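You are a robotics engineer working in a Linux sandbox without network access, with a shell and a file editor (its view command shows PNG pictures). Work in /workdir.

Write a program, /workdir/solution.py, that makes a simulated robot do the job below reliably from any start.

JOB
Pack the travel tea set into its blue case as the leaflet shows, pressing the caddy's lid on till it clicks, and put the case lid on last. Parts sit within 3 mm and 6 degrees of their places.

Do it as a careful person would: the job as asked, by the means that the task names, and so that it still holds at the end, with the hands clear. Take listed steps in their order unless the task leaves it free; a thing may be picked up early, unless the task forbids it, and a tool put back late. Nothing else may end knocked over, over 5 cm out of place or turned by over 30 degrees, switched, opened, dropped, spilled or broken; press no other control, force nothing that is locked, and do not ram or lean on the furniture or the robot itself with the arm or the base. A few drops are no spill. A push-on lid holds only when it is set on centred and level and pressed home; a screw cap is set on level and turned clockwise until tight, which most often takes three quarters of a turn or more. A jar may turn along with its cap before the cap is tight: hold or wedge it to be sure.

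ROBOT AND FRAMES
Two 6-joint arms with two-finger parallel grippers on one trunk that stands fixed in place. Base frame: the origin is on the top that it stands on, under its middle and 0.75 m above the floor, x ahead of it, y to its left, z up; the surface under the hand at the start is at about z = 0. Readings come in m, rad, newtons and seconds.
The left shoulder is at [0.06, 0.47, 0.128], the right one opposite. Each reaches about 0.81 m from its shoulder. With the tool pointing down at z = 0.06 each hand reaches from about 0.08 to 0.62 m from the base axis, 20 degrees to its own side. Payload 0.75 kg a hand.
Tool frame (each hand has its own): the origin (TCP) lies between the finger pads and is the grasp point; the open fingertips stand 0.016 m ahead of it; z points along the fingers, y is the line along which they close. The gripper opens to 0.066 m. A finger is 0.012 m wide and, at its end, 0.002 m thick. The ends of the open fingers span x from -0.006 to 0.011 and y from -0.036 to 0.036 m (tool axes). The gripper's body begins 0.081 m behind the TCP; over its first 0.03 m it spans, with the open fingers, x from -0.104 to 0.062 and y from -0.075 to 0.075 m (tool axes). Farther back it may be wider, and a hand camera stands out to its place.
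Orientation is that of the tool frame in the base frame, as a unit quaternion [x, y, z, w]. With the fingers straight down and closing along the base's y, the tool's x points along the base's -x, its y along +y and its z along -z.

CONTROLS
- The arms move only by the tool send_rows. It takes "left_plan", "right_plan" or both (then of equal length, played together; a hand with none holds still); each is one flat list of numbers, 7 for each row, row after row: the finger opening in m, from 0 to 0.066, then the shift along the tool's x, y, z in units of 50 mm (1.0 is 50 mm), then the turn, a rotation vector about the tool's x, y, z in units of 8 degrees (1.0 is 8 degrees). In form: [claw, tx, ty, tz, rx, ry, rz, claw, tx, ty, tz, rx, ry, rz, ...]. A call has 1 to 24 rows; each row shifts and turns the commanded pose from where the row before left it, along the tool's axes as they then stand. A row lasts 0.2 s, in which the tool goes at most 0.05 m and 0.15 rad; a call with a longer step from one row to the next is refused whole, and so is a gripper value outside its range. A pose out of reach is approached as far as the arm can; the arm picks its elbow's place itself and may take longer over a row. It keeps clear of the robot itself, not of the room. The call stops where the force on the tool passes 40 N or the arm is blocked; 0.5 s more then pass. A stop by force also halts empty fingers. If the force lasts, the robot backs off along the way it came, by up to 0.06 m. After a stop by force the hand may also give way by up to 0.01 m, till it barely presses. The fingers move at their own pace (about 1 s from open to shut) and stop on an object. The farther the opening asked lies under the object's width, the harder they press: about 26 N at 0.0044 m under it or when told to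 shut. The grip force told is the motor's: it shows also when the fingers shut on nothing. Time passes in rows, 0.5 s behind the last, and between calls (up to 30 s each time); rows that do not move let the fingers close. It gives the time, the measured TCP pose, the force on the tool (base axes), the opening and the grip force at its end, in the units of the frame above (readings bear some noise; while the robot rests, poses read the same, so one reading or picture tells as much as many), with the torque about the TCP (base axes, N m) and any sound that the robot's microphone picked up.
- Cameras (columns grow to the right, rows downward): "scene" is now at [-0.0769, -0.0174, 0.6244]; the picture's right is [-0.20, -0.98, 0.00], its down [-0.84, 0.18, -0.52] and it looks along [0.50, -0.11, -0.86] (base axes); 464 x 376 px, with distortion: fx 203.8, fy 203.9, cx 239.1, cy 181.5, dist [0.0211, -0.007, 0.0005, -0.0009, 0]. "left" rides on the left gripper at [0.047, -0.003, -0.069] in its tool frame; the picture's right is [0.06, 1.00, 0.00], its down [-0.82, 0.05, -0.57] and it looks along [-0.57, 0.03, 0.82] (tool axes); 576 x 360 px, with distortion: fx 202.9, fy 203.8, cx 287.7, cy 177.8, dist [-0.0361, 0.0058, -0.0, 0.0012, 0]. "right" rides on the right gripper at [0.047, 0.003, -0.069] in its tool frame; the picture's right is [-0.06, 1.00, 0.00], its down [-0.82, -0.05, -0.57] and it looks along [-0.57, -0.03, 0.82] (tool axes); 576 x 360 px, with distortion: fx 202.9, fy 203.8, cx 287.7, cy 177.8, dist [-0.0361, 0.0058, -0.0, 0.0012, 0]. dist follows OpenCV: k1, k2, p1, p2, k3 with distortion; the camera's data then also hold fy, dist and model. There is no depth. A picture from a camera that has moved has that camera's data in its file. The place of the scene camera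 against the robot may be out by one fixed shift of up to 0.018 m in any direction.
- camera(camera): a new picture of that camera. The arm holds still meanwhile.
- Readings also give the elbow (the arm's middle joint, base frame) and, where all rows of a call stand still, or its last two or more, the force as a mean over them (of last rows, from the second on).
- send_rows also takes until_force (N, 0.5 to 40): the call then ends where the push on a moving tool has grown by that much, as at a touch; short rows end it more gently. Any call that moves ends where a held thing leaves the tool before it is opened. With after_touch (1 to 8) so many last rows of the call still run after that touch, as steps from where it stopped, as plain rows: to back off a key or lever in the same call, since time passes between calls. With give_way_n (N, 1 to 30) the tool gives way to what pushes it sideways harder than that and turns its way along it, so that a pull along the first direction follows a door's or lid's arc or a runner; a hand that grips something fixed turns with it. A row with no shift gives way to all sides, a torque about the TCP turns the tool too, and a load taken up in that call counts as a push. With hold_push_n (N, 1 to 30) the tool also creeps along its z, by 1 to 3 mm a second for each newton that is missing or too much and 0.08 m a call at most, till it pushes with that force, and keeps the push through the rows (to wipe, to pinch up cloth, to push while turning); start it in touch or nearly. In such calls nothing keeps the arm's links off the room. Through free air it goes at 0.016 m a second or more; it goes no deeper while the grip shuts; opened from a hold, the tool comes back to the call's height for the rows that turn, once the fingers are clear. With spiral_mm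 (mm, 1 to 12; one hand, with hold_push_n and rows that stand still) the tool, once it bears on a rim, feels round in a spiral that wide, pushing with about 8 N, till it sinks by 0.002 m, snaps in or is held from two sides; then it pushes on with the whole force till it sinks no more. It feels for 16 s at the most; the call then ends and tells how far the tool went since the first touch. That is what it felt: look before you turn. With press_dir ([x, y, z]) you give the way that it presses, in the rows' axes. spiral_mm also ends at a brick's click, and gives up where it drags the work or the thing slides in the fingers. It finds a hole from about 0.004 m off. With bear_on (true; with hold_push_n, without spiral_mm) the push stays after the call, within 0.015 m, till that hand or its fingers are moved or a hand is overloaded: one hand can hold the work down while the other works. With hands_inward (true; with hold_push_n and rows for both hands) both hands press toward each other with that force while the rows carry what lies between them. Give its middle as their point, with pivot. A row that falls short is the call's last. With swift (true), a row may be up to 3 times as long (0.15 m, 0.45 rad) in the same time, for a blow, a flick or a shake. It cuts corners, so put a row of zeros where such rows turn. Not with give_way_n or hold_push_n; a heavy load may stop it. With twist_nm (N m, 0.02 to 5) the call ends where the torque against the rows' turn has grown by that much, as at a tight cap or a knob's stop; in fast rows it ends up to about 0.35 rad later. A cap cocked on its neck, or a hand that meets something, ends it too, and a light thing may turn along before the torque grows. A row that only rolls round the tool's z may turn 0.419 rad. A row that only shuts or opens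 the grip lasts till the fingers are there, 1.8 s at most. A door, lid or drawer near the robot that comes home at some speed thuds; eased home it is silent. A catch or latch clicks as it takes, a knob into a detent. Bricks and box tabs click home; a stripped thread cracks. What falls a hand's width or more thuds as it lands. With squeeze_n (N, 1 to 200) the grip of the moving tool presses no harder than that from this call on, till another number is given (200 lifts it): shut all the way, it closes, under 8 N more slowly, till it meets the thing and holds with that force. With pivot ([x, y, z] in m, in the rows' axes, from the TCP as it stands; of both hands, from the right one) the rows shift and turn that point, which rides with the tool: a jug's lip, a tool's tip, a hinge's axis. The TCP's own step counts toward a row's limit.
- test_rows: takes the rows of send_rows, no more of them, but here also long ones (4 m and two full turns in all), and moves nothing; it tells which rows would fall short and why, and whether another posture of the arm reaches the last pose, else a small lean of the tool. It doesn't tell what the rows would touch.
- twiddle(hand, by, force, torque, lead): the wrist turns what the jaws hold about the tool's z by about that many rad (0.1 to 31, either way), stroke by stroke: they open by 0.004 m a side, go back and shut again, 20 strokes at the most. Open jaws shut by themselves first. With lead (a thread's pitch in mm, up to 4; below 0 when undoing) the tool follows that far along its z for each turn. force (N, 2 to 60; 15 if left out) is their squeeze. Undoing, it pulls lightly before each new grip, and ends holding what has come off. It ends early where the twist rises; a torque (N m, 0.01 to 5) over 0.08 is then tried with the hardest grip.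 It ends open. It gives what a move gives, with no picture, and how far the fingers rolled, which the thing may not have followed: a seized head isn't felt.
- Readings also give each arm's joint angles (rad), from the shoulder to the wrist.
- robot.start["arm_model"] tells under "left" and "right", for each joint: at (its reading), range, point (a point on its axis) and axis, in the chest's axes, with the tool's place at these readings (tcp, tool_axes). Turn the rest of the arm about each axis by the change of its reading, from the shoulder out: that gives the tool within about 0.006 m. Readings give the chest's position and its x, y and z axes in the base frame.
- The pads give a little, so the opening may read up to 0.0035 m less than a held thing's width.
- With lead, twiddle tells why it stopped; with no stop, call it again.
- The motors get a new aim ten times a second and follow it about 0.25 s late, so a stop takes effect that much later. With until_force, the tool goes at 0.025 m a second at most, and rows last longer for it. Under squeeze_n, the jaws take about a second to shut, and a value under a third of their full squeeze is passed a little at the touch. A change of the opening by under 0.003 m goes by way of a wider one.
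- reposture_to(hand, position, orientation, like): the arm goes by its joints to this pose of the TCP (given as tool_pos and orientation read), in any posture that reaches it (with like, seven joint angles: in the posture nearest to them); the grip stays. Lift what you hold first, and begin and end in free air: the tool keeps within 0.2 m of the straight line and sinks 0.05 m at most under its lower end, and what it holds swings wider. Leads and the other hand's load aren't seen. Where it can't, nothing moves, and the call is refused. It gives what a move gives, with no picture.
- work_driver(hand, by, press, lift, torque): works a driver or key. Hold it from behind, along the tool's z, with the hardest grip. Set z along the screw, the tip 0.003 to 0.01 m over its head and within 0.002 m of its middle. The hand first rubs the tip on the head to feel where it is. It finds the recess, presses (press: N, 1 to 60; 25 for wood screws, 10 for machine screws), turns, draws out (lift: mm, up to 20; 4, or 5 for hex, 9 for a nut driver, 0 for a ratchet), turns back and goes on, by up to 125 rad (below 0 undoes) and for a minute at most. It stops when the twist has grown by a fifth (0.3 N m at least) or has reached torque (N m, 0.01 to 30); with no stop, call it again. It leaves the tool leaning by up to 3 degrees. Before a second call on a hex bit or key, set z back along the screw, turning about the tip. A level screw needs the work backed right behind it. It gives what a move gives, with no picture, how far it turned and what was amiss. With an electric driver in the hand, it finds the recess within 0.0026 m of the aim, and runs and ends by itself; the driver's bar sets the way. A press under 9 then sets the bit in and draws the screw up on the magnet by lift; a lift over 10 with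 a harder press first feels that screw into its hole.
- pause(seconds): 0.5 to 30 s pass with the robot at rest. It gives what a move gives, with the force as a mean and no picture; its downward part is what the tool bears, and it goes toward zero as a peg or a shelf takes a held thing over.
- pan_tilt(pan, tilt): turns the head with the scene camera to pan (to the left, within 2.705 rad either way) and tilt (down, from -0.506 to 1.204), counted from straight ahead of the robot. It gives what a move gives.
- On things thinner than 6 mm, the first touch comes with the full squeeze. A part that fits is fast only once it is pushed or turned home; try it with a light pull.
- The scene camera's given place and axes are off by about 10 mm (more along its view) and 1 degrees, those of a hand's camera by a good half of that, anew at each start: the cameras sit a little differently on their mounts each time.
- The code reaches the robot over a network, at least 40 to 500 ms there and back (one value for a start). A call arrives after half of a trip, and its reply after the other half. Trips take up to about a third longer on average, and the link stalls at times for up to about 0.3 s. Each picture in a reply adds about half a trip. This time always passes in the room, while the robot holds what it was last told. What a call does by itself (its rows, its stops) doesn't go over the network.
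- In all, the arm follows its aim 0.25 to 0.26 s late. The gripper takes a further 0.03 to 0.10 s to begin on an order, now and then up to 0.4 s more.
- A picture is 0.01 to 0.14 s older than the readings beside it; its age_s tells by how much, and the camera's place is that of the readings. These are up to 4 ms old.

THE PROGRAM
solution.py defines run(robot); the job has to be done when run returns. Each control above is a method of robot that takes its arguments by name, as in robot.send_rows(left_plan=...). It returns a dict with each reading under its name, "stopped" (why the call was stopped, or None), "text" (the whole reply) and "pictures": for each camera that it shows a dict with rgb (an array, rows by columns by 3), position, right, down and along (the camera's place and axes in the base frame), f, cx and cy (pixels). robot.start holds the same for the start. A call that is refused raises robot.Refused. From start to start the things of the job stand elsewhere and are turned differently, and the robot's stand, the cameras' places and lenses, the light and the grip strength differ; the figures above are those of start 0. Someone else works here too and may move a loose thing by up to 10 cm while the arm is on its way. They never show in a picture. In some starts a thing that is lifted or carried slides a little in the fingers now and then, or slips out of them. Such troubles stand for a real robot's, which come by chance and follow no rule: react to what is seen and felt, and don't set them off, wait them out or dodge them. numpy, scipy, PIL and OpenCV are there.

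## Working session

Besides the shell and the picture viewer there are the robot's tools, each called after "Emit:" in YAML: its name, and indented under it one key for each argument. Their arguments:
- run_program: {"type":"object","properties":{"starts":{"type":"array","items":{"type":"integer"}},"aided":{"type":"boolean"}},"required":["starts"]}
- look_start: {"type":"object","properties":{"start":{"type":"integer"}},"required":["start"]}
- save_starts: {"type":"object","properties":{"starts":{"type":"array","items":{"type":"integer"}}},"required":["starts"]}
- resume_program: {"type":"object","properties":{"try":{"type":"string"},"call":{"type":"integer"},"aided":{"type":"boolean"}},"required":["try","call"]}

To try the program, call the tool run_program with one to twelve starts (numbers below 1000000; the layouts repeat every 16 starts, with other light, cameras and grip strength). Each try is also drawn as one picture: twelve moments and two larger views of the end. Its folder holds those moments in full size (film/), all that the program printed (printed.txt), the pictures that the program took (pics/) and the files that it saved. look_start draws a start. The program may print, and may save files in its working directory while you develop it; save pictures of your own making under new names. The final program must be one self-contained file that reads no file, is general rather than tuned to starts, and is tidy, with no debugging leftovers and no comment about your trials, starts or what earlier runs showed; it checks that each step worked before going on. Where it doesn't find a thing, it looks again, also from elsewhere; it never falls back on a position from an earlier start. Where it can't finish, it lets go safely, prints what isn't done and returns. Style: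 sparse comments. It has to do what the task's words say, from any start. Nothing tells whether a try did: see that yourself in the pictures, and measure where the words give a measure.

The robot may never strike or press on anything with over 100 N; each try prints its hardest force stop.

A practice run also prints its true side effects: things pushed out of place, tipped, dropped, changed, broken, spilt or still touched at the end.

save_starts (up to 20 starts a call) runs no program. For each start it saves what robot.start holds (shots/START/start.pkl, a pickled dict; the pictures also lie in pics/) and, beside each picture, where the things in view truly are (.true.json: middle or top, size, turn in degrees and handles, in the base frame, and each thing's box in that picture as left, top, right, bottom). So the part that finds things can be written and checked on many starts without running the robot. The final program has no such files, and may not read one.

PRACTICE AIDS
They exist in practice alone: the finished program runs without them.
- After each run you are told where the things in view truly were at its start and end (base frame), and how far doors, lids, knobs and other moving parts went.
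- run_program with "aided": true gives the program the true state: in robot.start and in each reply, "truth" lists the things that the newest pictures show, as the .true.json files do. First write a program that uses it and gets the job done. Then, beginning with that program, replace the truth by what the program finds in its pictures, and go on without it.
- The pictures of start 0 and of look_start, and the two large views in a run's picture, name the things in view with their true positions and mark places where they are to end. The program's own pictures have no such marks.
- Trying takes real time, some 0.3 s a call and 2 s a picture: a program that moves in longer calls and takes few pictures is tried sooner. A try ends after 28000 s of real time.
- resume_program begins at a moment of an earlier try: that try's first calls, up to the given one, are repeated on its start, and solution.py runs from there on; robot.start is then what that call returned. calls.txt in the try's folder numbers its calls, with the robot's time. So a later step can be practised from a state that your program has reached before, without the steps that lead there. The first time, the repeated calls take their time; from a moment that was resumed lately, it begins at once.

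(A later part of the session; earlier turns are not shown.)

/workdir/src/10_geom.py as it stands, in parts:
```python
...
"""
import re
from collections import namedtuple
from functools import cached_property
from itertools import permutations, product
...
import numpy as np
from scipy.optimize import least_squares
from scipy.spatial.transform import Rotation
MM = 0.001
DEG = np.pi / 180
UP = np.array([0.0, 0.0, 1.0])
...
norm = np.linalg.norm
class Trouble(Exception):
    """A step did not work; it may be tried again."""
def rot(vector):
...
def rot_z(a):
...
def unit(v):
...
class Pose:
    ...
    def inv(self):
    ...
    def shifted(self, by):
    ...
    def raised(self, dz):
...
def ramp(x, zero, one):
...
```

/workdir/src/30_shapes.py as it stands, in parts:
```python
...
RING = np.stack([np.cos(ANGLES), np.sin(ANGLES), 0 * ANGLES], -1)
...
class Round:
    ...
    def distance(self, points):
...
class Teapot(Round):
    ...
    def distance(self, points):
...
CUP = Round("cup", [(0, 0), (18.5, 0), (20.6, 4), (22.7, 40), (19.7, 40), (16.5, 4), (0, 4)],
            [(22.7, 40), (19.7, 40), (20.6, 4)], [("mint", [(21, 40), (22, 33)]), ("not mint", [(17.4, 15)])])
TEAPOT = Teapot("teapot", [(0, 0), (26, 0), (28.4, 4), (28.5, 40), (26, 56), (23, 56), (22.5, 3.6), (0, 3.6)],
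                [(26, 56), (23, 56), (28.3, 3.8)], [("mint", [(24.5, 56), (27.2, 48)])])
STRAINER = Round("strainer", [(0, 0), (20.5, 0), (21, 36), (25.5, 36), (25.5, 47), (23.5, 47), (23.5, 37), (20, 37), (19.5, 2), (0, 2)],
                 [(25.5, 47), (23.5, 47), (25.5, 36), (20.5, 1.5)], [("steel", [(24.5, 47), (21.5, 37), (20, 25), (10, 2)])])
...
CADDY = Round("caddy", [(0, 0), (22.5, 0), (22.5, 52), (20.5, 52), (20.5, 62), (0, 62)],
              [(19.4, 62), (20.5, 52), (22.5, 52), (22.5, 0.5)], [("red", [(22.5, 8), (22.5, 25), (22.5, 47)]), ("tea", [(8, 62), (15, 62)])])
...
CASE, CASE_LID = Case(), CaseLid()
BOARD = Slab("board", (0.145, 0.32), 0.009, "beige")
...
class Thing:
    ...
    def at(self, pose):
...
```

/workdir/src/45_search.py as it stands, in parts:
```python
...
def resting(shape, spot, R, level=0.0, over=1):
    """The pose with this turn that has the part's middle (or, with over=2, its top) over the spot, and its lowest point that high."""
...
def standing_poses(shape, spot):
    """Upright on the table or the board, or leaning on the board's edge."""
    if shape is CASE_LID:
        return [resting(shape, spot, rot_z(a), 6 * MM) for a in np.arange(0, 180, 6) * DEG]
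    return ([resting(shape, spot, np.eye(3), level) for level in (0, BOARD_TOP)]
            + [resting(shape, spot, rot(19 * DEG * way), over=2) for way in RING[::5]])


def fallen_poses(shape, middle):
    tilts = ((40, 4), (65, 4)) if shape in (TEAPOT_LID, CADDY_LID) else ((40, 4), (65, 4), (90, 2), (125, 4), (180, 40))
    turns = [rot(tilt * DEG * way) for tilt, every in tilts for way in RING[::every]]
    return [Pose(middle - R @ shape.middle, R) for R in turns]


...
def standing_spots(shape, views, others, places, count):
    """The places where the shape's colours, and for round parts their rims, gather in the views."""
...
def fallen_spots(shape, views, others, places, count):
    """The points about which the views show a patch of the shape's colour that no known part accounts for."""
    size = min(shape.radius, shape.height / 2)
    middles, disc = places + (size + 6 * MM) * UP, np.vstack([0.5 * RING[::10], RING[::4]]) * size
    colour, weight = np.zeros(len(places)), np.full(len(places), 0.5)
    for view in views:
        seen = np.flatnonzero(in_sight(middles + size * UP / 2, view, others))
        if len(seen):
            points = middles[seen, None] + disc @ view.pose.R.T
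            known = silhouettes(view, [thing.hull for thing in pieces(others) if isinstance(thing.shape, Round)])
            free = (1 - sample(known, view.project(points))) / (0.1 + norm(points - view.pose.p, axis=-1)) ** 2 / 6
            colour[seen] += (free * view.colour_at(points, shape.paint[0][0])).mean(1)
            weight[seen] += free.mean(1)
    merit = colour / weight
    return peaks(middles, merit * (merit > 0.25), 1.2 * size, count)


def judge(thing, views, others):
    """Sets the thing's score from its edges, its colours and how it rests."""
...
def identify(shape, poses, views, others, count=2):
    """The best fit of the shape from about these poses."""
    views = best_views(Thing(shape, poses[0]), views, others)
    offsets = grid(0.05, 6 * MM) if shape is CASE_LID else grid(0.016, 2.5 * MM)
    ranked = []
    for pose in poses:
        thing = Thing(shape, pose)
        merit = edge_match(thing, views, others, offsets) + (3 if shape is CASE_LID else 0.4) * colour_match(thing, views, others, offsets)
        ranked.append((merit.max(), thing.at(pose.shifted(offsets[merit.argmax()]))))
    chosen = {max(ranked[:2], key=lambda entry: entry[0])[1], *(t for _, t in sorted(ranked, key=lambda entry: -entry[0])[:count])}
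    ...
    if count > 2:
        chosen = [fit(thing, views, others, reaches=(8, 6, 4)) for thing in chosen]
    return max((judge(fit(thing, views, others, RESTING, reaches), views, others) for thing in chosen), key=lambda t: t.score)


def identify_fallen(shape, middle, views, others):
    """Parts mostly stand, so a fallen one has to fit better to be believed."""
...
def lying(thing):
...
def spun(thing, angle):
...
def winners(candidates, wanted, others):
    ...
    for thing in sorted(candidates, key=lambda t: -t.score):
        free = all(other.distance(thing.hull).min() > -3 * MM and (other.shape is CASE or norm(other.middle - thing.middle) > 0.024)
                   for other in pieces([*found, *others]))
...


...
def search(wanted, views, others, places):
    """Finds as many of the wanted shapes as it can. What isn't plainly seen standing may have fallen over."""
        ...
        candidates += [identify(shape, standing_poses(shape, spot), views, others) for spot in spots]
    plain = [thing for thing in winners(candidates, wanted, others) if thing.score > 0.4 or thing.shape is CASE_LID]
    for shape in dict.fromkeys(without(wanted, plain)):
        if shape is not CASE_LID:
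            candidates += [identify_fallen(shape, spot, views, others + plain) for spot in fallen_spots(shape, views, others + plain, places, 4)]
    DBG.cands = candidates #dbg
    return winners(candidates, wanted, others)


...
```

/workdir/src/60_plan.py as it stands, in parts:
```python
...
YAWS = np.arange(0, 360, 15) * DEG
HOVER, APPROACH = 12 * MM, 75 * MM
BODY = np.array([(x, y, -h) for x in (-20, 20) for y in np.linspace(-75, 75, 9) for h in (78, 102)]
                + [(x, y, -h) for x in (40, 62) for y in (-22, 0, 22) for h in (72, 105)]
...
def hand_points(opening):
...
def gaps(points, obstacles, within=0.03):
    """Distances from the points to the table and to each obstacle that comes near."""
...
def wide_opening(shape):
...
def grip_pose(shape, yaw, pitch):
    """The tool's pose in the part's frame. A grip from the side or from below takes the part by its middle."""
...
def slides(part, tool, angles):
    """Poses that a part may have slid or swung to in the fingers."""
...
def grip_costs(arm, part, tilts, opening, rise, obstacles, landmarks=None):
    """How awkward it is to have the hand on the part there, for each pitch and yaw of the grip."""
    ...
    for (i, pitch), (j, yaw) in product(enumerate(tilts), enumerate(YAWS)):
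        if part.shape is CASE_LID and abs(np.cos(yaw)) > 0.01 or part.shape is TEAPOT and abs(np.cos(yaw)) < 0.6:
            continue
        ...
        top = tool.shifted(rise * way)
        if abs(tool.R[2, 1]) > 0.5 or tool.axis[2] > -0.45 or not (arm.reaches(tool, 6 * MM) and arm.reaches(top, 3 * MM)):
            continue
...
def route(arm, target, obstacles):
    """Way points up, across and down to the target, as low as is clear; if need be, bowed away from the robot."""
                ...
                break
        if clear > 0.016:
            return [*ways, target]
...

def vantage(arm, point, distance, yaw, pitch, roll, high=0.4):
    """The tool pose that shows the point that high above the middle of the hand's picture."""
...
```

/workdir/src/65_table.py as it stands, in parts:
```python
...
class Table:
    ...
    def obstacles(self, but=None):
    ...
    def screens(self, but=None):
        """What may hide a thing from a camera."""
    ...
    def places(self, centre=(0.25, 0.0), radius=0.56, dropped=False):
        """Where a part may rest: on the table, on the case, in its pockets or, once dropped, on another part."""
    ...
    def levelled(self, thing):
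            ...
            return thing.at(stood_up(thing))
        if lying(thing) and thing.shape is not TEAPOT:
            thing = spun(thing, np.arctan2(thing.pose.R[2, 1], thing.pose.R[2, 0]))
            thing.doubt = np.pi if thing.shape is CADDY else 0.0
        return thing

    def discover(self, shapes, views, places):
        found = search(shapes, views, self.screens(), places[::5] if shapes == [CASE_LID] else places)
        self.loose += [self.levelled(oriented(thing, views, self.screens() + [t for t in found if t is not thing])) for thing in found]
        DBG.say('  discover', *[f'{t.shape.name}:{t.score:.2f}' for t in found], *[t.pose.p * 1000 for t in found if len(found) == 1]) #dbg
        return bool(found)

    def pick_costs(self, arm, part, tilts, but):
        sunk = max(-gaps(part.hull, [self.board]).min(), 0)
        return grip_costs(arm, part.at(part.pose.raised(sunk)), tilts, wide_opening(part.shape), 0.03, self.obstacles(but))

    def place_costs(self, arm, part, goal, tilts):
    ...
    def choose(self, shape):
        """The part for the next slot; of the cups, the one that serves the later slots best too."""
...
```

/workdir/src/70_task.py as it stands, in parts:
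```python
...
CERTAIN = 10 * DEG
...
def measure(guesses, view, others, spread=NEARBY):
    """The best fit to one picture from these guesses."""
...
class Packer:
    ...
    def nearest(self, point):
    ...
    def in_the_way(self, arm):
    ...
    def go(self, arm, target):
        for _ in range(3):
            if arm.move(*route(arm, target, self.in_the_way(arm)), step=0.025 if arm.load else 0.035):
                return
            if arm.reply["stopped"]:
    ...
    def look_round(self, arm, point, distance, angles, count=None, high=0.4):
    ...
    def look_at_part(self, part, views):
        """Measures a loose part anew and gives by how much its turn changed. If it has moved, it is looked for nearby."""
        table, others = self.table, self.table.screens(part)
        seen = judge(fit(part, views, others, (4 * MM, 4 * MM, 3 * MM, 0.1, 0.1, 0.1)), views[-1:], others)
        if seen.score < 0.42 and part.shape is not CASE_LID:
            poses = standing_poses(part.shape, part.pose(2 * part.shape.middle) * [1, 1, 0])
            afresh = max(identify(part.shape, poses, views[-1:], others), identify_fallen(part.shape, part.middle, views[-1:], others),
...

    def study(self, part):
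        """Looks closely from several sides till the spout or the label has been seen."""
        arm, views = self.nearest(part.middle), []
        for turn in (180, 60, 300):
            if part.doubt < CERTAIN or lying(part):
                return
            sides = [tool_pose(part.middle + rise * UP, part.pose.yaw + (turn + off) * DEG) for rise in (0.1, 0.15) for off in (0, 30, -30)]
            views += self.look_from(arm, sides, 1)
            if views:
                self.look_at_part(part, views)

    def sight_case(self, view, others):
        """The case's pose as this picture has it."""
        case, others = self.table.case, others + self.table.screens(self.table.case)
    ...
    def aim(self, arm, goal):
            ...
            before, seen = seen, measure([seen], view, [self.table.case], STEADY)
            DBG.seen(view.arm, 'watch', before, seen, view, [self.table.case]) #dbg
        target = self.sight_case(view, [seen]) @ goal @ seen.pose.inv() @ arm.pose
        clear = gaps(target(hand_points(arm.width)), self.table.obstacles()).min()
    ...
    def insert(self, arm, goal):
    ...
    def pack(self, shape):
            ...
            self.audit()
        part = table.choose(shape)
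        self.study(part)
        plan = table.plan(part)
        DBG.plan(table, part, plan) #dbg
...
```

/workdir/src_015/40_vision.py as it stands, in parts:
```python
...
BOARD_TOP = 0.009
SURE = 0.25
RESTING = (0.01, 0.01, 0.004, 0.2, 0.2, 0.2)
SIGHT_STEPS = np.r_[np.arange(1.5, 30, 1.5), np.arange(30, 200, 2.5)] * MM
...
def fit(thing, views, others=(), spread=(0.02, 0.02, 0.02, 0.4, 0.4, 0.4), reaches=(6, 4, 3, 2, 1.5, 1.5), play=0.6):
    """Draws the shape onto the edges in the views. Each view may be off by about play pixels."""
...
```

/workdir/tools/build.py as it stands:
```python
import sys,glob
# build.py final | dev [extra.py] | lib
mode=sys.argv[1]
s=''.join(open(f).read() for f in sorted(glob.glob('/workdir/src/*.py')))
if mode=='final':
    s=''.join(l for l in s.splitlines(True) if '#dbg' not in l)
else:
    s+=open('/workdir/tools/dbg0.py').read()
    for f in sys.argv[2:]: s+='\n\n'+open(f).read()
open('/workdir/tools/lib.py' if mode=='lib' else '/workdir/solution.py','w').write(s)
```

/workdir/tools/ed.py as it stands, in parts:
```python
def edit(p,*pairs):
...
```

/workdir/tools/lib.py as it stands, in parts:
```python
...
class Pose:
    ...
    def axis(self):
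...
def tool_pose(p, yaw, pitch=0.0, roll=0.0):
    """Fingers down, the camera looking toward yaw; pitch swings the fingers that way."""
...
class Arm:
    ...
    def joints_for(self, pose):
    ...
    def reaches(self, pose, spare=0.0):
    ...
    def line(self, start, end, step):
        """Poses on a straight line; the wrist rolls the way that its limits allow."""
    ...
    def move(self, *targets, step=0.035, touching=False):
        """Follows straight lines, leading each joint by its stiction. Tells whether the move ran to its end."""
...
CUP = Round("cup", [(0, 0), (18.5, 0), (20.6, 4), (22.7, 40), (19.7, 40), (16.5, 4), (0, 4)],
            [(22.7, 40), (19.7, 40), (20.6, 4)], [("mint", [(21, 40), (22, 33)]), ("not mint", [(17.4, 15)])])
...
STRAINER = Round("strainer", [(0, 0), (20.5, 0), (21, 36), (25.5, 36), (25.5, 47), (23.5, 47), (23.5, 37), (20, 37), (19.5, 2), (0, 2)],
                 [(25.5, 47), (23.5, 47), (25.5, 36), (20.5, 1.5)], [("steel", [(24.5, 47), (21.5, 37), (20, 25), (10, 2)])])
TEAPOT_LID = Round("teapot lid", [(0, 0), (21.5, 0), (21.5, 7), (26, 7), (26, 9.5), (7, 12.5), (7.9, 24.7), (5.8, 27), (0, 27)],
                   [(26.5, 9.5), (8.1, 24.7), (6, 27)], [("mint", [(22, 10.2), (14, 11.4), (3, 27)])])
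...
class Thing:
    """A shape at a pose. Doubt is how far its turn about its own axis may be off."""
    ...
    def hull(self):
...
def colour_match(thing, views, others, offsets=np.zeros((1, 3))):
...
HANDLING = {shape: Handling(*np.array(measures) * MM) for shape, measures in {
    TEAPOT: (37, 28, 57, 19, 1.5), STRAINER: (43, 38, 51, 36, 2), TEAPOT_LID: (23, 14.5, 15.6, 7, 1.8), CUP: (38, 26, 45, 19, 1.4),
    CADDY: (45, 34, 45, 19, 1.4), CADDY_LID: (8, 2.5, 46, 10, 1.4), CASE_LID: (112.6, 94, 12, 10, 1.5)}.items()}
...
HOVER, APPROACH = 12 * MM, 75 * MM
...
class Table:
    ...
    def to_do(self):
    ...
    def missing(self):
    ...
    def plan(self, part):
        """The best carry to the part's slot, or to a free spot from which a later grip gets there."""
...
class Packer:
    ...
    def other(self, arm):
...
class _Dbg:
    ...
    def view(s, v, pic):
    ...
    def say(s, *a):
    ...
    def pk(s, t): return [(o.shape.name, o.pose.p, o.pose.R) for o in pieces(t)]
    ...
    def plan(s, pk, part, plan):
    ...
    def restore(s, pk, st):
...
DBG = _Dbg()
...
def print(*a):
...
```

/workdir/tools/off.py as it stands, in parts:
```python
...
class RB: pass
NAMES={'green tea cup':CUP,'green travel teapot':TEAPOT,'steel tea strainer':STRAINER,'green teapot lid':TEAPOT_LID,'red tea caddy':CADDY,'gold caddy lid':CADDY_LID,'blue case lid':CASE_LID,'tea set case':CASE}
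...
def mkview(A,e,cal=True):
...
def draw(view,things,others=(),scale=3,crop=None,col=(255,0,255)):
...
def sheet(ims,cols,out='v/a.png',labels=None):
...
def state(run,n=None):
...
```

View /workdir/v/a.png

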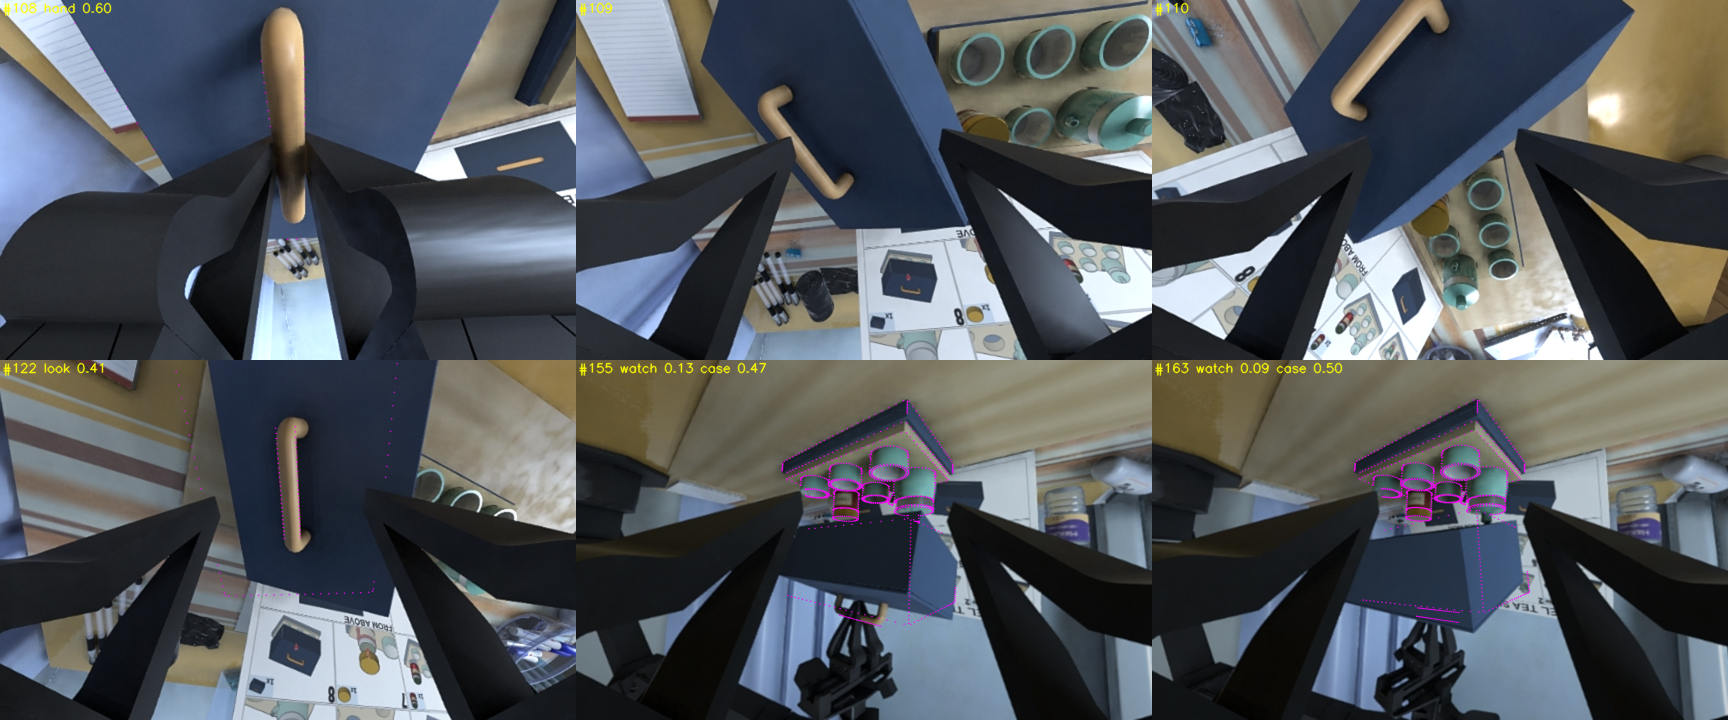

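```bash
cd /workdir && grep -h "watch case" runs/01[568]*/debug.txt | sed 's/.*s=\([0-9.]*\).*/\1/' | sort | tr '\n' ' '; echo; rm -rf src_018; cp -r src src_018; python3 - <<'E'
import sys;sys.path.insert(0,'tools')
from ed import *
edit('src/10_geom.py',("import re\n","import heapq\nimport re\n"))
edit('src/30_shapes.py',
('''[("mint", [(24.5, 56), (27.2, 48)])])''','''[("mint", [(24.5, 56), (27.2, 48)]), ("not mint", [(22.6, 25)]), ("mint", [(14, 0)])])'''),
('''                [(26, 56), (23, 56), (28.3, 3.8)], [''','''                [(26, 56), (23, 56), (28.3, 3.8)],
                ['''),
('''            [(22.7, 40), (19.7, 40), (20.6, 4)], [("mint", [(21, 40), (22, 33)]), ("not mint", [(17.4, 15)])])''',
'''            [(22.7, 40), (19.7, 40), (20.6, 4)],
            [("mint", [(21, 40), (22, 33)]), ("not mint", [(17.4, 15)]), ("mint", [(10, 0)])])'''))
edit('src/45_search.py',
('''def fallen_poses(shape, middle):
''','''def fallen_poses(shape, middle):
    if shape is CASE_LID:
        turns = [rot(tilt * DEG * way) @ rot_z(yaw * DEG) for tilt in (14, 30) for way in RING[::5] for yaw in range(0, 180, 12)]
        return [resting(shape, middle * [1, 1, 0], R, BOARD_TOP) for R in turns]
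'''),
('''    size = min(shape.radius, shape.height / 2)
''','''    if shape is CASE_LID:
        return standing_spots(shape, views, others, places, 1)
    size = min(shape.radius, shape.height / 2)
'''),
('''other.distance(thing.hull).min() > -3 * MM and''','''other.distance(thing.hull).min() > -7 * MM and'''),
('''if thing.score > 0.4 or thing.shape is CASE_LID]''','''if thing.score > PLAIN]'''),
('''        if shape is not CASE_LID:
            candidates += [identify_fallen(shape, spot, views, others + plain) for spot in fallen_spots(shape, views, others + plain, places, 4)]
''','''        spots = fallen_spots(shape, views, others + plain, places, 4)
        candidates += [identify_fallen(shape, spot, views, others + plain) for spot in spots]
'''),
('''        chosen = [fit(thing, views, others, reaches=(8, 6, 4)) for thing in chosen]
''','''        chosen = [fit(thing, views, others, reaches=2 * np.array(reaches[:3])) for thing in chosen]
'''))
edit('src/40_vision.py',("SURE = 0.25\n","SURE, PLAIN = 0.25, 0.4\n"))
edit('src/60_plan.py',
('''part.shape is TEAPOT and abs(np.cos(yaw)) < 0.6:''','''part.shape is TEAPOT and abs(np.cos(yaw)) < 0.6:'''),
('''abs(tool.R[2, 1]) > 0.5 or''','''abs(tool.R[2, 1]) > 0.6 or'''),
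('''def vantage(''','''def low_route(arm, target, obstacles, board):
    """Way points that keep the load close over the board and go round what stands there, so that it has not far to fall."""
    stations = [arm.pose, *arm.line(arm.pose, target, PACE)]
    aside = PACE * unit(np.cross(UP, target.p - arm.pose.p))
    load = np.vstack([arm.load.hull, arm.load.pose.p])
    points = np.vstack([hand_points(arm.width), load])

    @cache
    def lowest(i, j):
        pose = stations[i].shifted(j * aside)
        off_board = board.distance(pose(load) * [1, 1, 0]).max() > 0.012
        pose = pose.raised((0.045 if off_board else BOARD_TOP + MARGIN) - pose(load)[:, 2].min())
        while pose.p[2] < 0.25:
            gap = gaps(pose(points), obstacles).min()
            if gap > MARGIN - MM:
                return pose if arm.reaches(pose) else None
            pose = pose.raised(max(MARGIN - gap, 6 * MM))
        return None

    goal, queue, done = (len(stations) - 1, 0), [(0.0, 0.0, [(0, 0)])], set()
    while queue and lowest(0, 0) and lowest(*goal):
        _, cost, cells = heapq.heappop(queue)
        if cells[-1] == goal:
            path = [lowest(*cell) for cell in cells]
            heights = maximum_filter1d([pose.p[2] for pose in path], 3)
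            return [pose.raised(z - pose.p[2]) for pose, z in zip(path, heights)] + [target]
        if cells[-1] in done:
            continue
        done.add(cells[-1])
        here = lowest(*cells[-1])
        for cell in ((cells[-1][0] + i, cells[-1][1] + j) for i in (0, 1) for j in (-1, 0, 1)):
            there = lowest(*cell) if cell not in done and cell[0] <= goal[0] and abs(cell[1]) < 7 else None
            if there and abs(arm.joints_for(there)[5] - arm.joints_for(here)[5]) < 1:
                fall = max(pose(load)[:, 2].min() for pose in (here, there)) - BOARD_TOP
                total = cost + norm(there.p - here.p) * (1 + 5 * ramp(fall, MARGIN, 0.06))
                heapq.heappush(queue, (total + norm(there.p - target.p), total, cells + [cell]))
    return None


def vantage('''),
('''HOVER, APPROACH = 12 * MM, 75 * MM
''','''HOVER, APPROACH, MARGIN, PACE = 12 * MM, 75 * MM, 16 * MM, 20 * MM
'''),
('''        if clear > 0.016:''','''        if clear > MARGIN:'''))
edit('src/10_geom.py',("from functools import cached_property","from functools import cache, cached_property"),
("from scipy.optimize","from scipy.ndimage import maximum_filter1d\nfrom scipy.optimize"))
edit('src/65_table.py',
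('''        if lying(thing) and thing.shape is not TEAPOT:
            thing = spun(thing, np.arctan2(thing.pose.R[2, 1], thing.pose.R[2, 0]))
            thing.doubt = np.pi if thing.shape is CADDY else 0.0
''','''        if lying(thing) and thing.shape is not CASE_LID:
            thing = spun(thing, np.arctan2(thing.pose.R[2, 1], thing.pose.R[2, 0]))
            thing.doubt = np.pi if thing.shape in (TEAPOT, CADDY) else 0.0
'''),
('''        found = search(shapes, views, self.screens(), places[::5] if shapes == [CASE_LID] else places)
''','''        found = search(shapes, views, self.screens(), places[::5] if shapes == [CASE_LID] else places)
        found = [thing for thing in found if thing.score > PLAIN or len(views) > 1]
'''),
('''    def pick_costs(self, arm, part, tilts, but):
        sunk = max(-gaps(part.hull, [self.board]).min(), 0)
        return grip_costs(arm, part.at(part.pose.raised(sunk)), tilts, wide_opening(part.shape), 0.03, self.obstacles(but))
''','''    def beyond_board(self, points):
        x, y, _ = np.moveaxis(self.board.pose.inv()(points), -1, 0)
        return np.maximum(np.maximum(x - BOARD.half[0], np.abs(y) - BOARD.half[1]), 0)

    def pick_costs(self, arm, part, tilts, but):
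        """Clutter may stand past the board's ends and far edge, so the hand does not lean out that way."""
        sunk = max(-gaps(part.hull, [self.board]).min(), 0)
        costs = grip_costs(arm, part.at(part.pose.raised(sunk)), tilts, wide_opening(part.shape), 0.03, self.obstacles(but))
        wrists = part.pose([[grip_pose(part.shape, yaw, pitch)(-0.15 * UP) for yaw in YAWS] for pitch in tilts])
        return np.where(self.beyond_board(wrists) > self.beyond_board(part.middle) + 0.06, np.inf, costs)
'''))
edit('src/70_task.py',
('''            if arm.move(*route(arm, target, self.in_the_way(arm)), step=0.025 if arm.load else 0.035):
''','''            obstacles = self.in_the_way(arm)
            low = arm.load and arm.load.shape is not CASE_LID and low_route(arm, target, obstacles, self.table.board)
            DBG.say('  low', *([len(low), np.array([(w @ arm.load.pose).p[2] for w in low]).round(3) * 1000] if low else [None])) if arm.load else 0 #dbg
            if arm.move(*(low or route(arm, target, obstacles)), step=0.03 if arm.load else 0.035):
'''),
('''        seen = judge(fit(part, views, others, (4 * MM, 4 * MM, 3 * MM, 0.1, 0.1, 0.1)), views[-1:], others)
        if seen.score < 0.42 and part.shape is not CASE_LID:
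''','''        seen = fit(part, views, others, (4 * MM, 4 * MM, 3 * MM, 0.1, 0.1, 0.1))
        if not lying(part) and judge(seen, views[-1:], others).score < 0.42 and part.shape is not CASE_LID:
'''),
('''    def study(self, part):
        """Looks closely from several sides till the spout or the label has been seen."""
        arm, views = self.nearest(part.middle), []
        for turn in (180, 60, 300):
            if part.doubt < CERTAIN or lying(part):
                return
''','''    def study(self, part):
        """Looks closely from several sides till it is plain how the part lies, or where its spout or label is."""
        table, arm, views = self.table, self.nearest(part.middle), []
        if lying(part):
            views = self.look_round(arm, part.middle, 0.22, [(yaw, 20, 0) for yaw in (0, 120, -120, 60, 180, -60)], 3)
            table.loose.remove(part)
            if not table.discover([part.shape], views, table.places(part.middle, 0.06, dropped=True)):
                raise Trouble(f"the {part.shape.name} is not where it was")
            part = table.loose[-1]
        for turn in (180, 60, 300):
            if part.doubt < CERTAIN or lying(part):
                break
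'''),
('''            if views:
                self.look_at_part(part, views)
''','''            if views:
                self.look_at_part(part, views)
        return part
'''),
('''        part = table.choose(shape)
        self.study(part)
''','''        part = self.study(table.choose(shape))
'''),
('''            DBG.seen(view.arm, 'watch', before, seen, view, [self.table.case]) #dbg
''','''            if seen.score < 0.3:
                seen = measure([seen, *slides(seen, arm.pose, (-16, -8, 0, 8, 16))], view, [self.table.case])
            DBG.seen(view.arm, 'watch', before, seen, view, [self.table.case]) #dbg
            if seen.score < 0.16:
                raise Trouble("the case lid is not seen to hang right")
'''))
E
python3 tools/build.py lib; python3 tools/undef.py | tail -3; cat tools/tplan.py | head -40
```

```text
0.09 0.13 0.21 0.33 0.40 0.45 0.45 0.45 0.46 0.47 0.47 0.49 0.49 0.50 0.50 0.50 0.51 0.51 0.51 0.52 0.52 0.53 0.53 0.53 0.53 0.53 0.54 0.54 0.54 0.55 0.55 0.55 0.56 0.56 0.57 0.57 0.58 0.59 0.59 0.59 0.59 0.60 0.61 0.62 0.63 0.65 0.65 0.67 0.68 
unused globals ['_', 'Handling', 'Post']
unused methods ['restore']
unknown attrs set()
# dry run of the planner on the survey data
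import sys;sys.path.insert(0,'/workdir/tools')
from off import *
for r in SURV[int(sys.argv[1])::2]:
    d,A,V,case,W=survey(r);rb=RB();rb.start=d['start'];pk=Packer(rb);pk.arms=[A['right'],A['left']]
    pk.case=Thing(Group([Thing(CASE,Pose())]),case.pose);T=truths(d['start']['truth'],W)
    pk.board=Thing(BOARD,case.pose.shifted([-.05,-.03,-.028]));pk.fixed.append(Thing(LEAFLET,Pose(case.pose.p+[.182,-.02,.101],rot_y(-60*DEG))))
    for t in T:
        if t.tilt>1: t.pose=identify(t.shape,t.middle,V,[case]).pose
        if t.shape is CADDY: t.pose=t.pose@upright(0,0,0,-np.pi/2)
        if t.shape is TEAPOT and t.tilt>1: t.pose=find_spout(t,V,[case])[0].pose
    pk.loose=T;cups=[pocket(k) for k in(2,3,4,5)];s=r[-8:];t0=time.time()
    steps=[(TEAPOT,lambda:[pocket(0,-np.pi/2)]),(STRAINER,lambda:[pk.on_top_of(TEAPOT,20*MM)]),(TEAPOT_LID,lambda:[pk.on_top_of(STRAINER,40*MM)]),*[(CUP,lambda k=k:cups[k:]) for k in range(4)],(CADDY,lambda:[pocket(1,np.pi)]),(CADDY_LID,lambda:[pk.on_top_of(CADDY,50.5*MM)]),(CASE_LID,lambda:[upright(0,0,Case.LEDGE)])]
    for shape,sl in steps:
        sl=sl();s+=' |'
        for k in range(4):
            part=pk.choose_cup(sl) if shape is CUP else next(t for t in pk.loose if t.shape is shape)
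            try: p=pk.plan(part,sl[0])
            except Trouble as e: s+=' FAIL';break
            s+=' %s%.0f/%.0f%s'%(p.arm.name[0],np.degrees(np.arcsin(p.grip.R[2,0])),p.cost,'' if p.direct else '>')
            if p.direct: break
            part.pose=pk.case.pose@p.goal
        pk.loose.remove(part);pk.packed.append(part.at(sl[0]));pk.case=Thing(Group([Thing(CASE,Pose()),*pk.packed]),case.pose)
    print(s,'%.0fs'%(time.time()-t0),flush=True)
```

```bash
cd /workdir && cat > tools/tlow.py <<'E'
# dry run of plan + low_route from the checkpoints of a run
import sys;sys.path.insert(0,'/workdir/tools')
from off import *
for run in sys.argv[1:]:
    d,_=state(run);seen=set();out=[]
    for n in d['states']:
        rb=RB();rb.start=d['start'];pk=Packer(rb);DBG.restore(pk,d['states'][n]);T=pk.table;shape=T.to_do()[0]
        if shape is CASE_LID or len(T.packed) in seen or shape in T.missing(): continue
        seen.add(len(T.packed));part=T.choose(shape)
        try: plan=T.plan(part)
        except Trouble as e: out.append(shape.name+' NOPLAN');continue
        a=plan.arm;o=pk.other(a);o.q=o.joints_for(tool_pose((0.22,-0.4*o.side,0.28),0.4*o.side))
        a.q=a.joints_for((part.pose@plan.grip).raised(.02));T.loose.remove(part);a.load=part.at(plan.grip.inv());a.width=HANDLING[shape].width
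        tgt=((T.case.pose@plan.goal).raised(HANDLING[shape].entry+HOVER) if plan.direct else plan.goal.raised(.02))@plan.grip
        t0=time.time();ob=pk.in_the_way(a);W=low_route(a,tgt,ob,T.board);dt=time.time()-t0
        if not W: out.append(shape.name+' NONE %.1fs'%dt);continue
        P=[a.pose]
        for w in W: P+=a.line(P[-1],w,.004)
        pts=np.vstack([hand_points(a.width),a.load.hull]);cl=[gaps(p(pts),ob).min() for p in P[5:-3]]
        L=sum(norm(p.p-q.p) for p,q in zip(P,P[1:]))
        out.append('%s %.1fs L%.0f/%.0f c%.0f '%(shape.name,dt,L*1000,norm(tgt.p-a.pose.p)*1000,min(cl)*1000)+','.join('%.0f'%(w(a.load.hull)[:,2].min()*1000) for w in W))
    print(run);print('  '+'\n  '.join(out),flush=True)
E
python3 tools/tlow.py 016_start13 016_start32 018_start24
```

```text
016_start13
  teapot 0.2s L204/180 c16 25,25,25,25,25,52,53,55,55,55,55,48
  strainer 0.4s L229/201 c16 25,25,25,44,53,53,55,55,77,89,89,89,90,91,85
  teapot lid 0.5s L558/337 c16 45,45,45,45,45,45,51,51,51,51,45,25,25,25,25,25,31,48,100,101,101,101,96
  cup 0.4s L394/282 c9 45,45,45,45,45,31,25,52,53,56,56,56,53,53,83,83,48
  cup 0.2s L301/206 c16 25,25,25,25,25,25,25,25,53,53,58,58,48
  cup 0.3s L281/225 c16 25,25,25,25,25,25,25,25,43,52,54,58,58,48
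  cup 0.6s L354/284 c16 45,45,45,45,45,45,45,45,45,25,25,25,25,25,25,25,37,50,65,67,74,74,74,73,65,58,48
  caddy 1.2s L326/172 c16 25,25,25,25,25,25,25,25,25,25,25,25,25,25,25,25,25,37,44,51,51,51,52,52,53,53,54,54,54,51,53,53,53,57,57,57,57,53,53,53,48
  caddy lid 0.6s L450/274 c15 26,26,26,25,25,25,25,25,25,25,25,25,25,25,37,54,73,73,74,98,98,99,96,91
016_start32
  teapot 0.3s L276/180 c17 31,39,46,46,46,37,53,57,57,57,56,48
  strainer 0.5s L155/115 c16 25,25,25,44,54,85,91,90,91,90,90,90,90,90,91,85
  teapot lid 0.4s L253/206 c16 25,25,25,25,25,25,25,49,95,100,100,105,105,105,96
  cup 0.3s L337/237 c9 45,45,25,25,46,54,54,54,55,55,55,84,84,48
  cup 0.3s L327/274 c16 45,45,45,45,25,25,25,25,25,31,53,57,58,58,58,48
  cup 0.4s L386/304 c15 45,45,45,45,45,45,45,37,25,25,25,25,37,55,55,58,58,48
  cup 0.3s L301/247 c16 25,25,25,25,25,25,25,37,43,53,53,53,58,58,48
  caddy 0.3s L120/92 c16 25,37,53,57,57,57,54,54,54,53,53,55,55,55,55,53,48
  caddy lid 0.7s L377/190 c16 25,25,25,25,25,31,31,37,37,37,31,31,25,25,25,25,25,25,25,37,65,96,96,96,96,91
018_start24
  teapot 0.3s L284/180 c16 25,25,33,53,54,54,54,55,56,58,58,58,48
  strainer 0.5s L152/118 c16 25,25,37,52,70,88,89,90,90,90,89,90,91,91,85
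  teapot lid 0.4s L224/164 c16 25,25,25,25,31,47,57,97,100,100,100,100,101,101,96
  cup 0.6s L398/261 c8 51,59,59,59,49,41,40,40,50,52,54,54,54,57,57,58,53,85,85,48
  cup 0.3s L331/258 c16 45,45,45,25,25,25,25,25,25,52,56,57,58,58,48
  cup 0.2s L185/134 c16 25,31,40,40,52,55,58,58,48
  cup 0.2s L232/182 c16 45,45,45,25,25,37,49,53,54,57,58,48
  caddy 0.5s L444/298 c16 46,46,47,45,44,27,27,27,27,27,27,27,26,26,26,26,32,39,43,43,43,40,40,40,41,41,41,40,40,26,26,29
  caddy lid 0.5s L239/189 c16 25,25,44,52,66,73,76,76,77,77,89,95,96,96,96,96,96,91
```

```bash
cd /workdir && cat > /tmp/t3.py <<'E'
import sys;sys.path.insert(0,'/workdir/tools')
from off import *
def test(run,n,shape,ids,near,r=.16):
    d,pk=state(run,n);T=pk.table;A={a.name:a for a in pk.arms}
    V=[mkview(A,d['log'][i]) for i in ids];tr=[t for i in ids for t in d['log'][i]['truth'] if NAMES.get(t['name']) is shape]
    T.loose=[o for o in T.loose if o.shape is not shape or (shape is CUP and not lying(o))]
    t0=time.time();P=T.places(near,r,True);F=search([shape],V,T.screens(),P[::5] if shape is CASE_LID else P)
    print(run,ids,'%.1fs'%(time.time()-t0),[((f.middle*1000).round(),f.pose.axis.round(1),round(f.pose.yaw/DEG),round(float(f.score),2)) for f in F],'truth',[(t['centre'],t['tilt'],t['yaw']) for t in tr if norm(np.array(t['centre'][:2])-near)<.1][-1:],sorted([round(float(c.score),2) for c in DBG.cands])[::-1][:3],flush=True)
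test('018_start28',586,CASE_LID,[109,110,111],(.32,-.25))
test('018_start28',586,CASE_LID,list(range(109,120)),(.32,-.25),.8)
test('018_start27',121,TEAPOT_LID,[29,30,31],(.29,.085))
d,_=state('018_start25');S=list(d['states'])
test('018_start25',S[1],TEAPOT,[30,31,32],(.2,.03))
test('018_start25',S[1],TEAPOT,[49],(.2,.03),.06)
test('018_start25',S[1],TEAPOT,[22,23,24],(.45,.2))
test('018_start25',S[1],TEAPOT,[22,23,24,25],(.45,.2),.06)
d,_=state('018_start19');S=list(d['states'])
test('018_start19',S[2],STRAINER,[31,32,33],(.5,.2),.06)
test('018_start19',S[2],STRAINER,[31,32,33,34],(.5,.2),.06)
d,_=state('018_start15');S=list(d['states'])
test('018_start15',S[1],TEAPOT,[27,28,29],(.5,.2),.06)
test('018_start15',S[1],TEAPOT,[21,27,34],(.5,.2),.06)
E
python3 /tmp/t3.py
```

```text
018_start28 [109, 110, 111] 15.2s [] truth [([0.342, -0.259, 0.098], 31, -156.0)] [0.22, 0.17, 0.06]
018_start28 [109, 110, 111, 112, 113, 114, 115, 116, 117, 118, 119] 18.2s [(array([ 344.0, -281.0,   84.0]), array([ 0.0, -0.1,  1.0]), 114, 0.28)] truth [([0.342, -0.259, 0.098], 31, -156.0)] [0.28, 0.18, 0.16]
018_start27 [29, 30, 31] 2.3s [(array([288.0,  85.0,  46.0]), array([-0.0, -0.0,  1.0]), 0, 0.62)] truth [([0.292, 0.083, 0.051], 0, 52.0)] [0.62, 0.62, 0.61]
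018_start25 [30, 31, 32] 7.0s [(array([198.0,  31.0,  33.0]), array([-0.0, -0.1, -1.0]), -48, 0.32)] truth [([0.202, 0.033, 0.037], 180, 25.0)] [0.32, 0.21, 0.18]
018_start25 [49] 2.8s [(array([199.0,  34.0,  34.0]), array([-0.0, -0.1, -1.0]), -46, 0.38)] truth [([0.202, 0.033, 0.037], 180, 25.0)] [0.38, 0.25, 0.24]
018_start25 [22, 23, 24] 6.3s [(array([442.0, 171.0,  38.0]), array([ 0.9, -0.4, -0.0]), -4, 0.26)] truth [([0.448, 0.172, 0.032], 86, -4.0)] [0.26, 0.2, 0.18]
018_start25 [22, 23, 24, 25] 8.9s [] truth [([0.448, 0.172, 0.032], 86, -4.0)] [0.2, 0.14, 0.12]
018_start19 [31, 32, 33] 5.8s [] truth [([0.506, 0.206, 0.023], 82, -26.0)] [0.22, 0.18, 0.15]
018_start19 [31, 32, 33, 34] 7.7s [] truth [([0.506, 0.206, 0.023], 82, -26.0)] [0.17, 0.14, 0.12]
018_start15 [27, 28, 29] 5.8s [(array([506.0, 239.0,  32.0]), array([0.3, 0.9, 0.2]), 12, 0.5)] truth [([0.5, 0.239, 0.026], 82, 152.0)] [0.5, 0.2, 0.17]
018_start15 [21, 27, 34] 6.2s [(array([506.0, 238.0,  32.0]), array([0.3, 1.0, 0.1]), -3, 0.34)] truth [([0.5, 0.239, 0.026], 82, 152.0)] [0.34, 0.17, 0.12]
```

```bash
cd /workdir && cat > /tmp/t4.py <<'E'
import sys;sys.path.insert(0,'/workdir/tools')
from off import *
ims=[];lab=[]
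def test(run,k,shape,ids,mid,tilt,sp=(.008,.008,.005,.2,.2,.2),yaw=0):
    d,_=state(run);S=list(d['states']);d,pk=state(run,S[k] if k<20 else k);T=pk.table;A={a.name:a for a in pk.arms}
    V=[mkview(A,d['log'][i]) for i in ids];T.loose=[o for o in T.loose if o.shape is not shape];O=T.screens()
    c=[t for t in d['start']['truth'] if t['name']=='tea set case'][0]['centre'];mid=T.case.pose(np.array(mid)-[c[0],c[1],.037])
    best=None
    for way in RING[::2]:
        R=rot(tilt*DEG*way)@rot_z(yaw*DEG);f=fit(Thing(shape,Pose(mid-R@shape.middle,R)),V,O,sp,(8,6,4,3,2,1.5,1.5))
        if best is None or f.score>best.score: best=f
    raw=best.score;print(run,'raw %.2f colour %.2f judged %.2f'%(raw,colour_match(best,V,O)[0],judge(best,V,O).score),(best.middle-mid)*1000,best.pose.axis.round(2),best.pose.yaw/DEG,'low',best.hull[:,2].min()*1000,best.middle*1000)
    print('   spots',[(s*1000).round() for s in fallen_spots(shape,V,O,T.places(mid,.16,True),4)], 'from true spot',identify_fallen(shape,best.middle,V,O).score)
    for v in V: v.rgb=np.clip(v.rgb*(115/np.percentile(v.rgb[:200],70)),0,255).astype(np.uint8);ims.append(draw(v,[best],O,crop=280));lab.append(run[-7:])
test('018_start19',2,STRAINER,[31,32,34],(.506,.206,.023),82)
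test('018_start25',1,TEAPOT,[22,23,25],(.448,.172,.036),86)
test('018_start28',586,CASE_LID,[109,110,111],(.342,-.259,.093),31,(.02,.02,.02,.2,.2,.2),114)
sheet(ims,5,labels=lab)
E
python3 /tmp/t4.py
```

```text
018_start19 raw 0.32 colour 0.94 judged 0.32 [-0.1 -0.3  0.5] [-0.1  1.0  0.1] 5.259321255011156 low -0.07542926761369001 [505.3 208.8  23.5]
   spots [array([511.0, 149.0,  30.0]), array([541.0, 137.0,  30.0]), array([559.0, 239.0,  30.0]), array([505.0, 203.0,  30.0])] from true spot 0.1341017813356243
018_start25 raw 0.47 colour 0.66 judged 0.44 [-1.2  0.3  3.4] [0.4 0.9 0.1] 22.194194612583548 low 9.561165876484132 [447.7 176.4  39.4]
   spots [array([449.0, 176.0,  34.0]), array([425.0, 152.0,  34.0]), array([401.0, 164.0,  85.0]), array([485.0, 176.0,  34.0])] from true spot 0.3706615688316209
018_start28 raw 0.25 colour 0.64 judged 0.00 [-1.6  0.8 -4.1] [ 0.5 -0.1  0.8] 117.76562505629592 low -25.170342289328442 [ 328.2 -273.7   88.9]
   spots [array([ 324.0, -268.0,    0.0])] from true spot 0.22154790109268807
```

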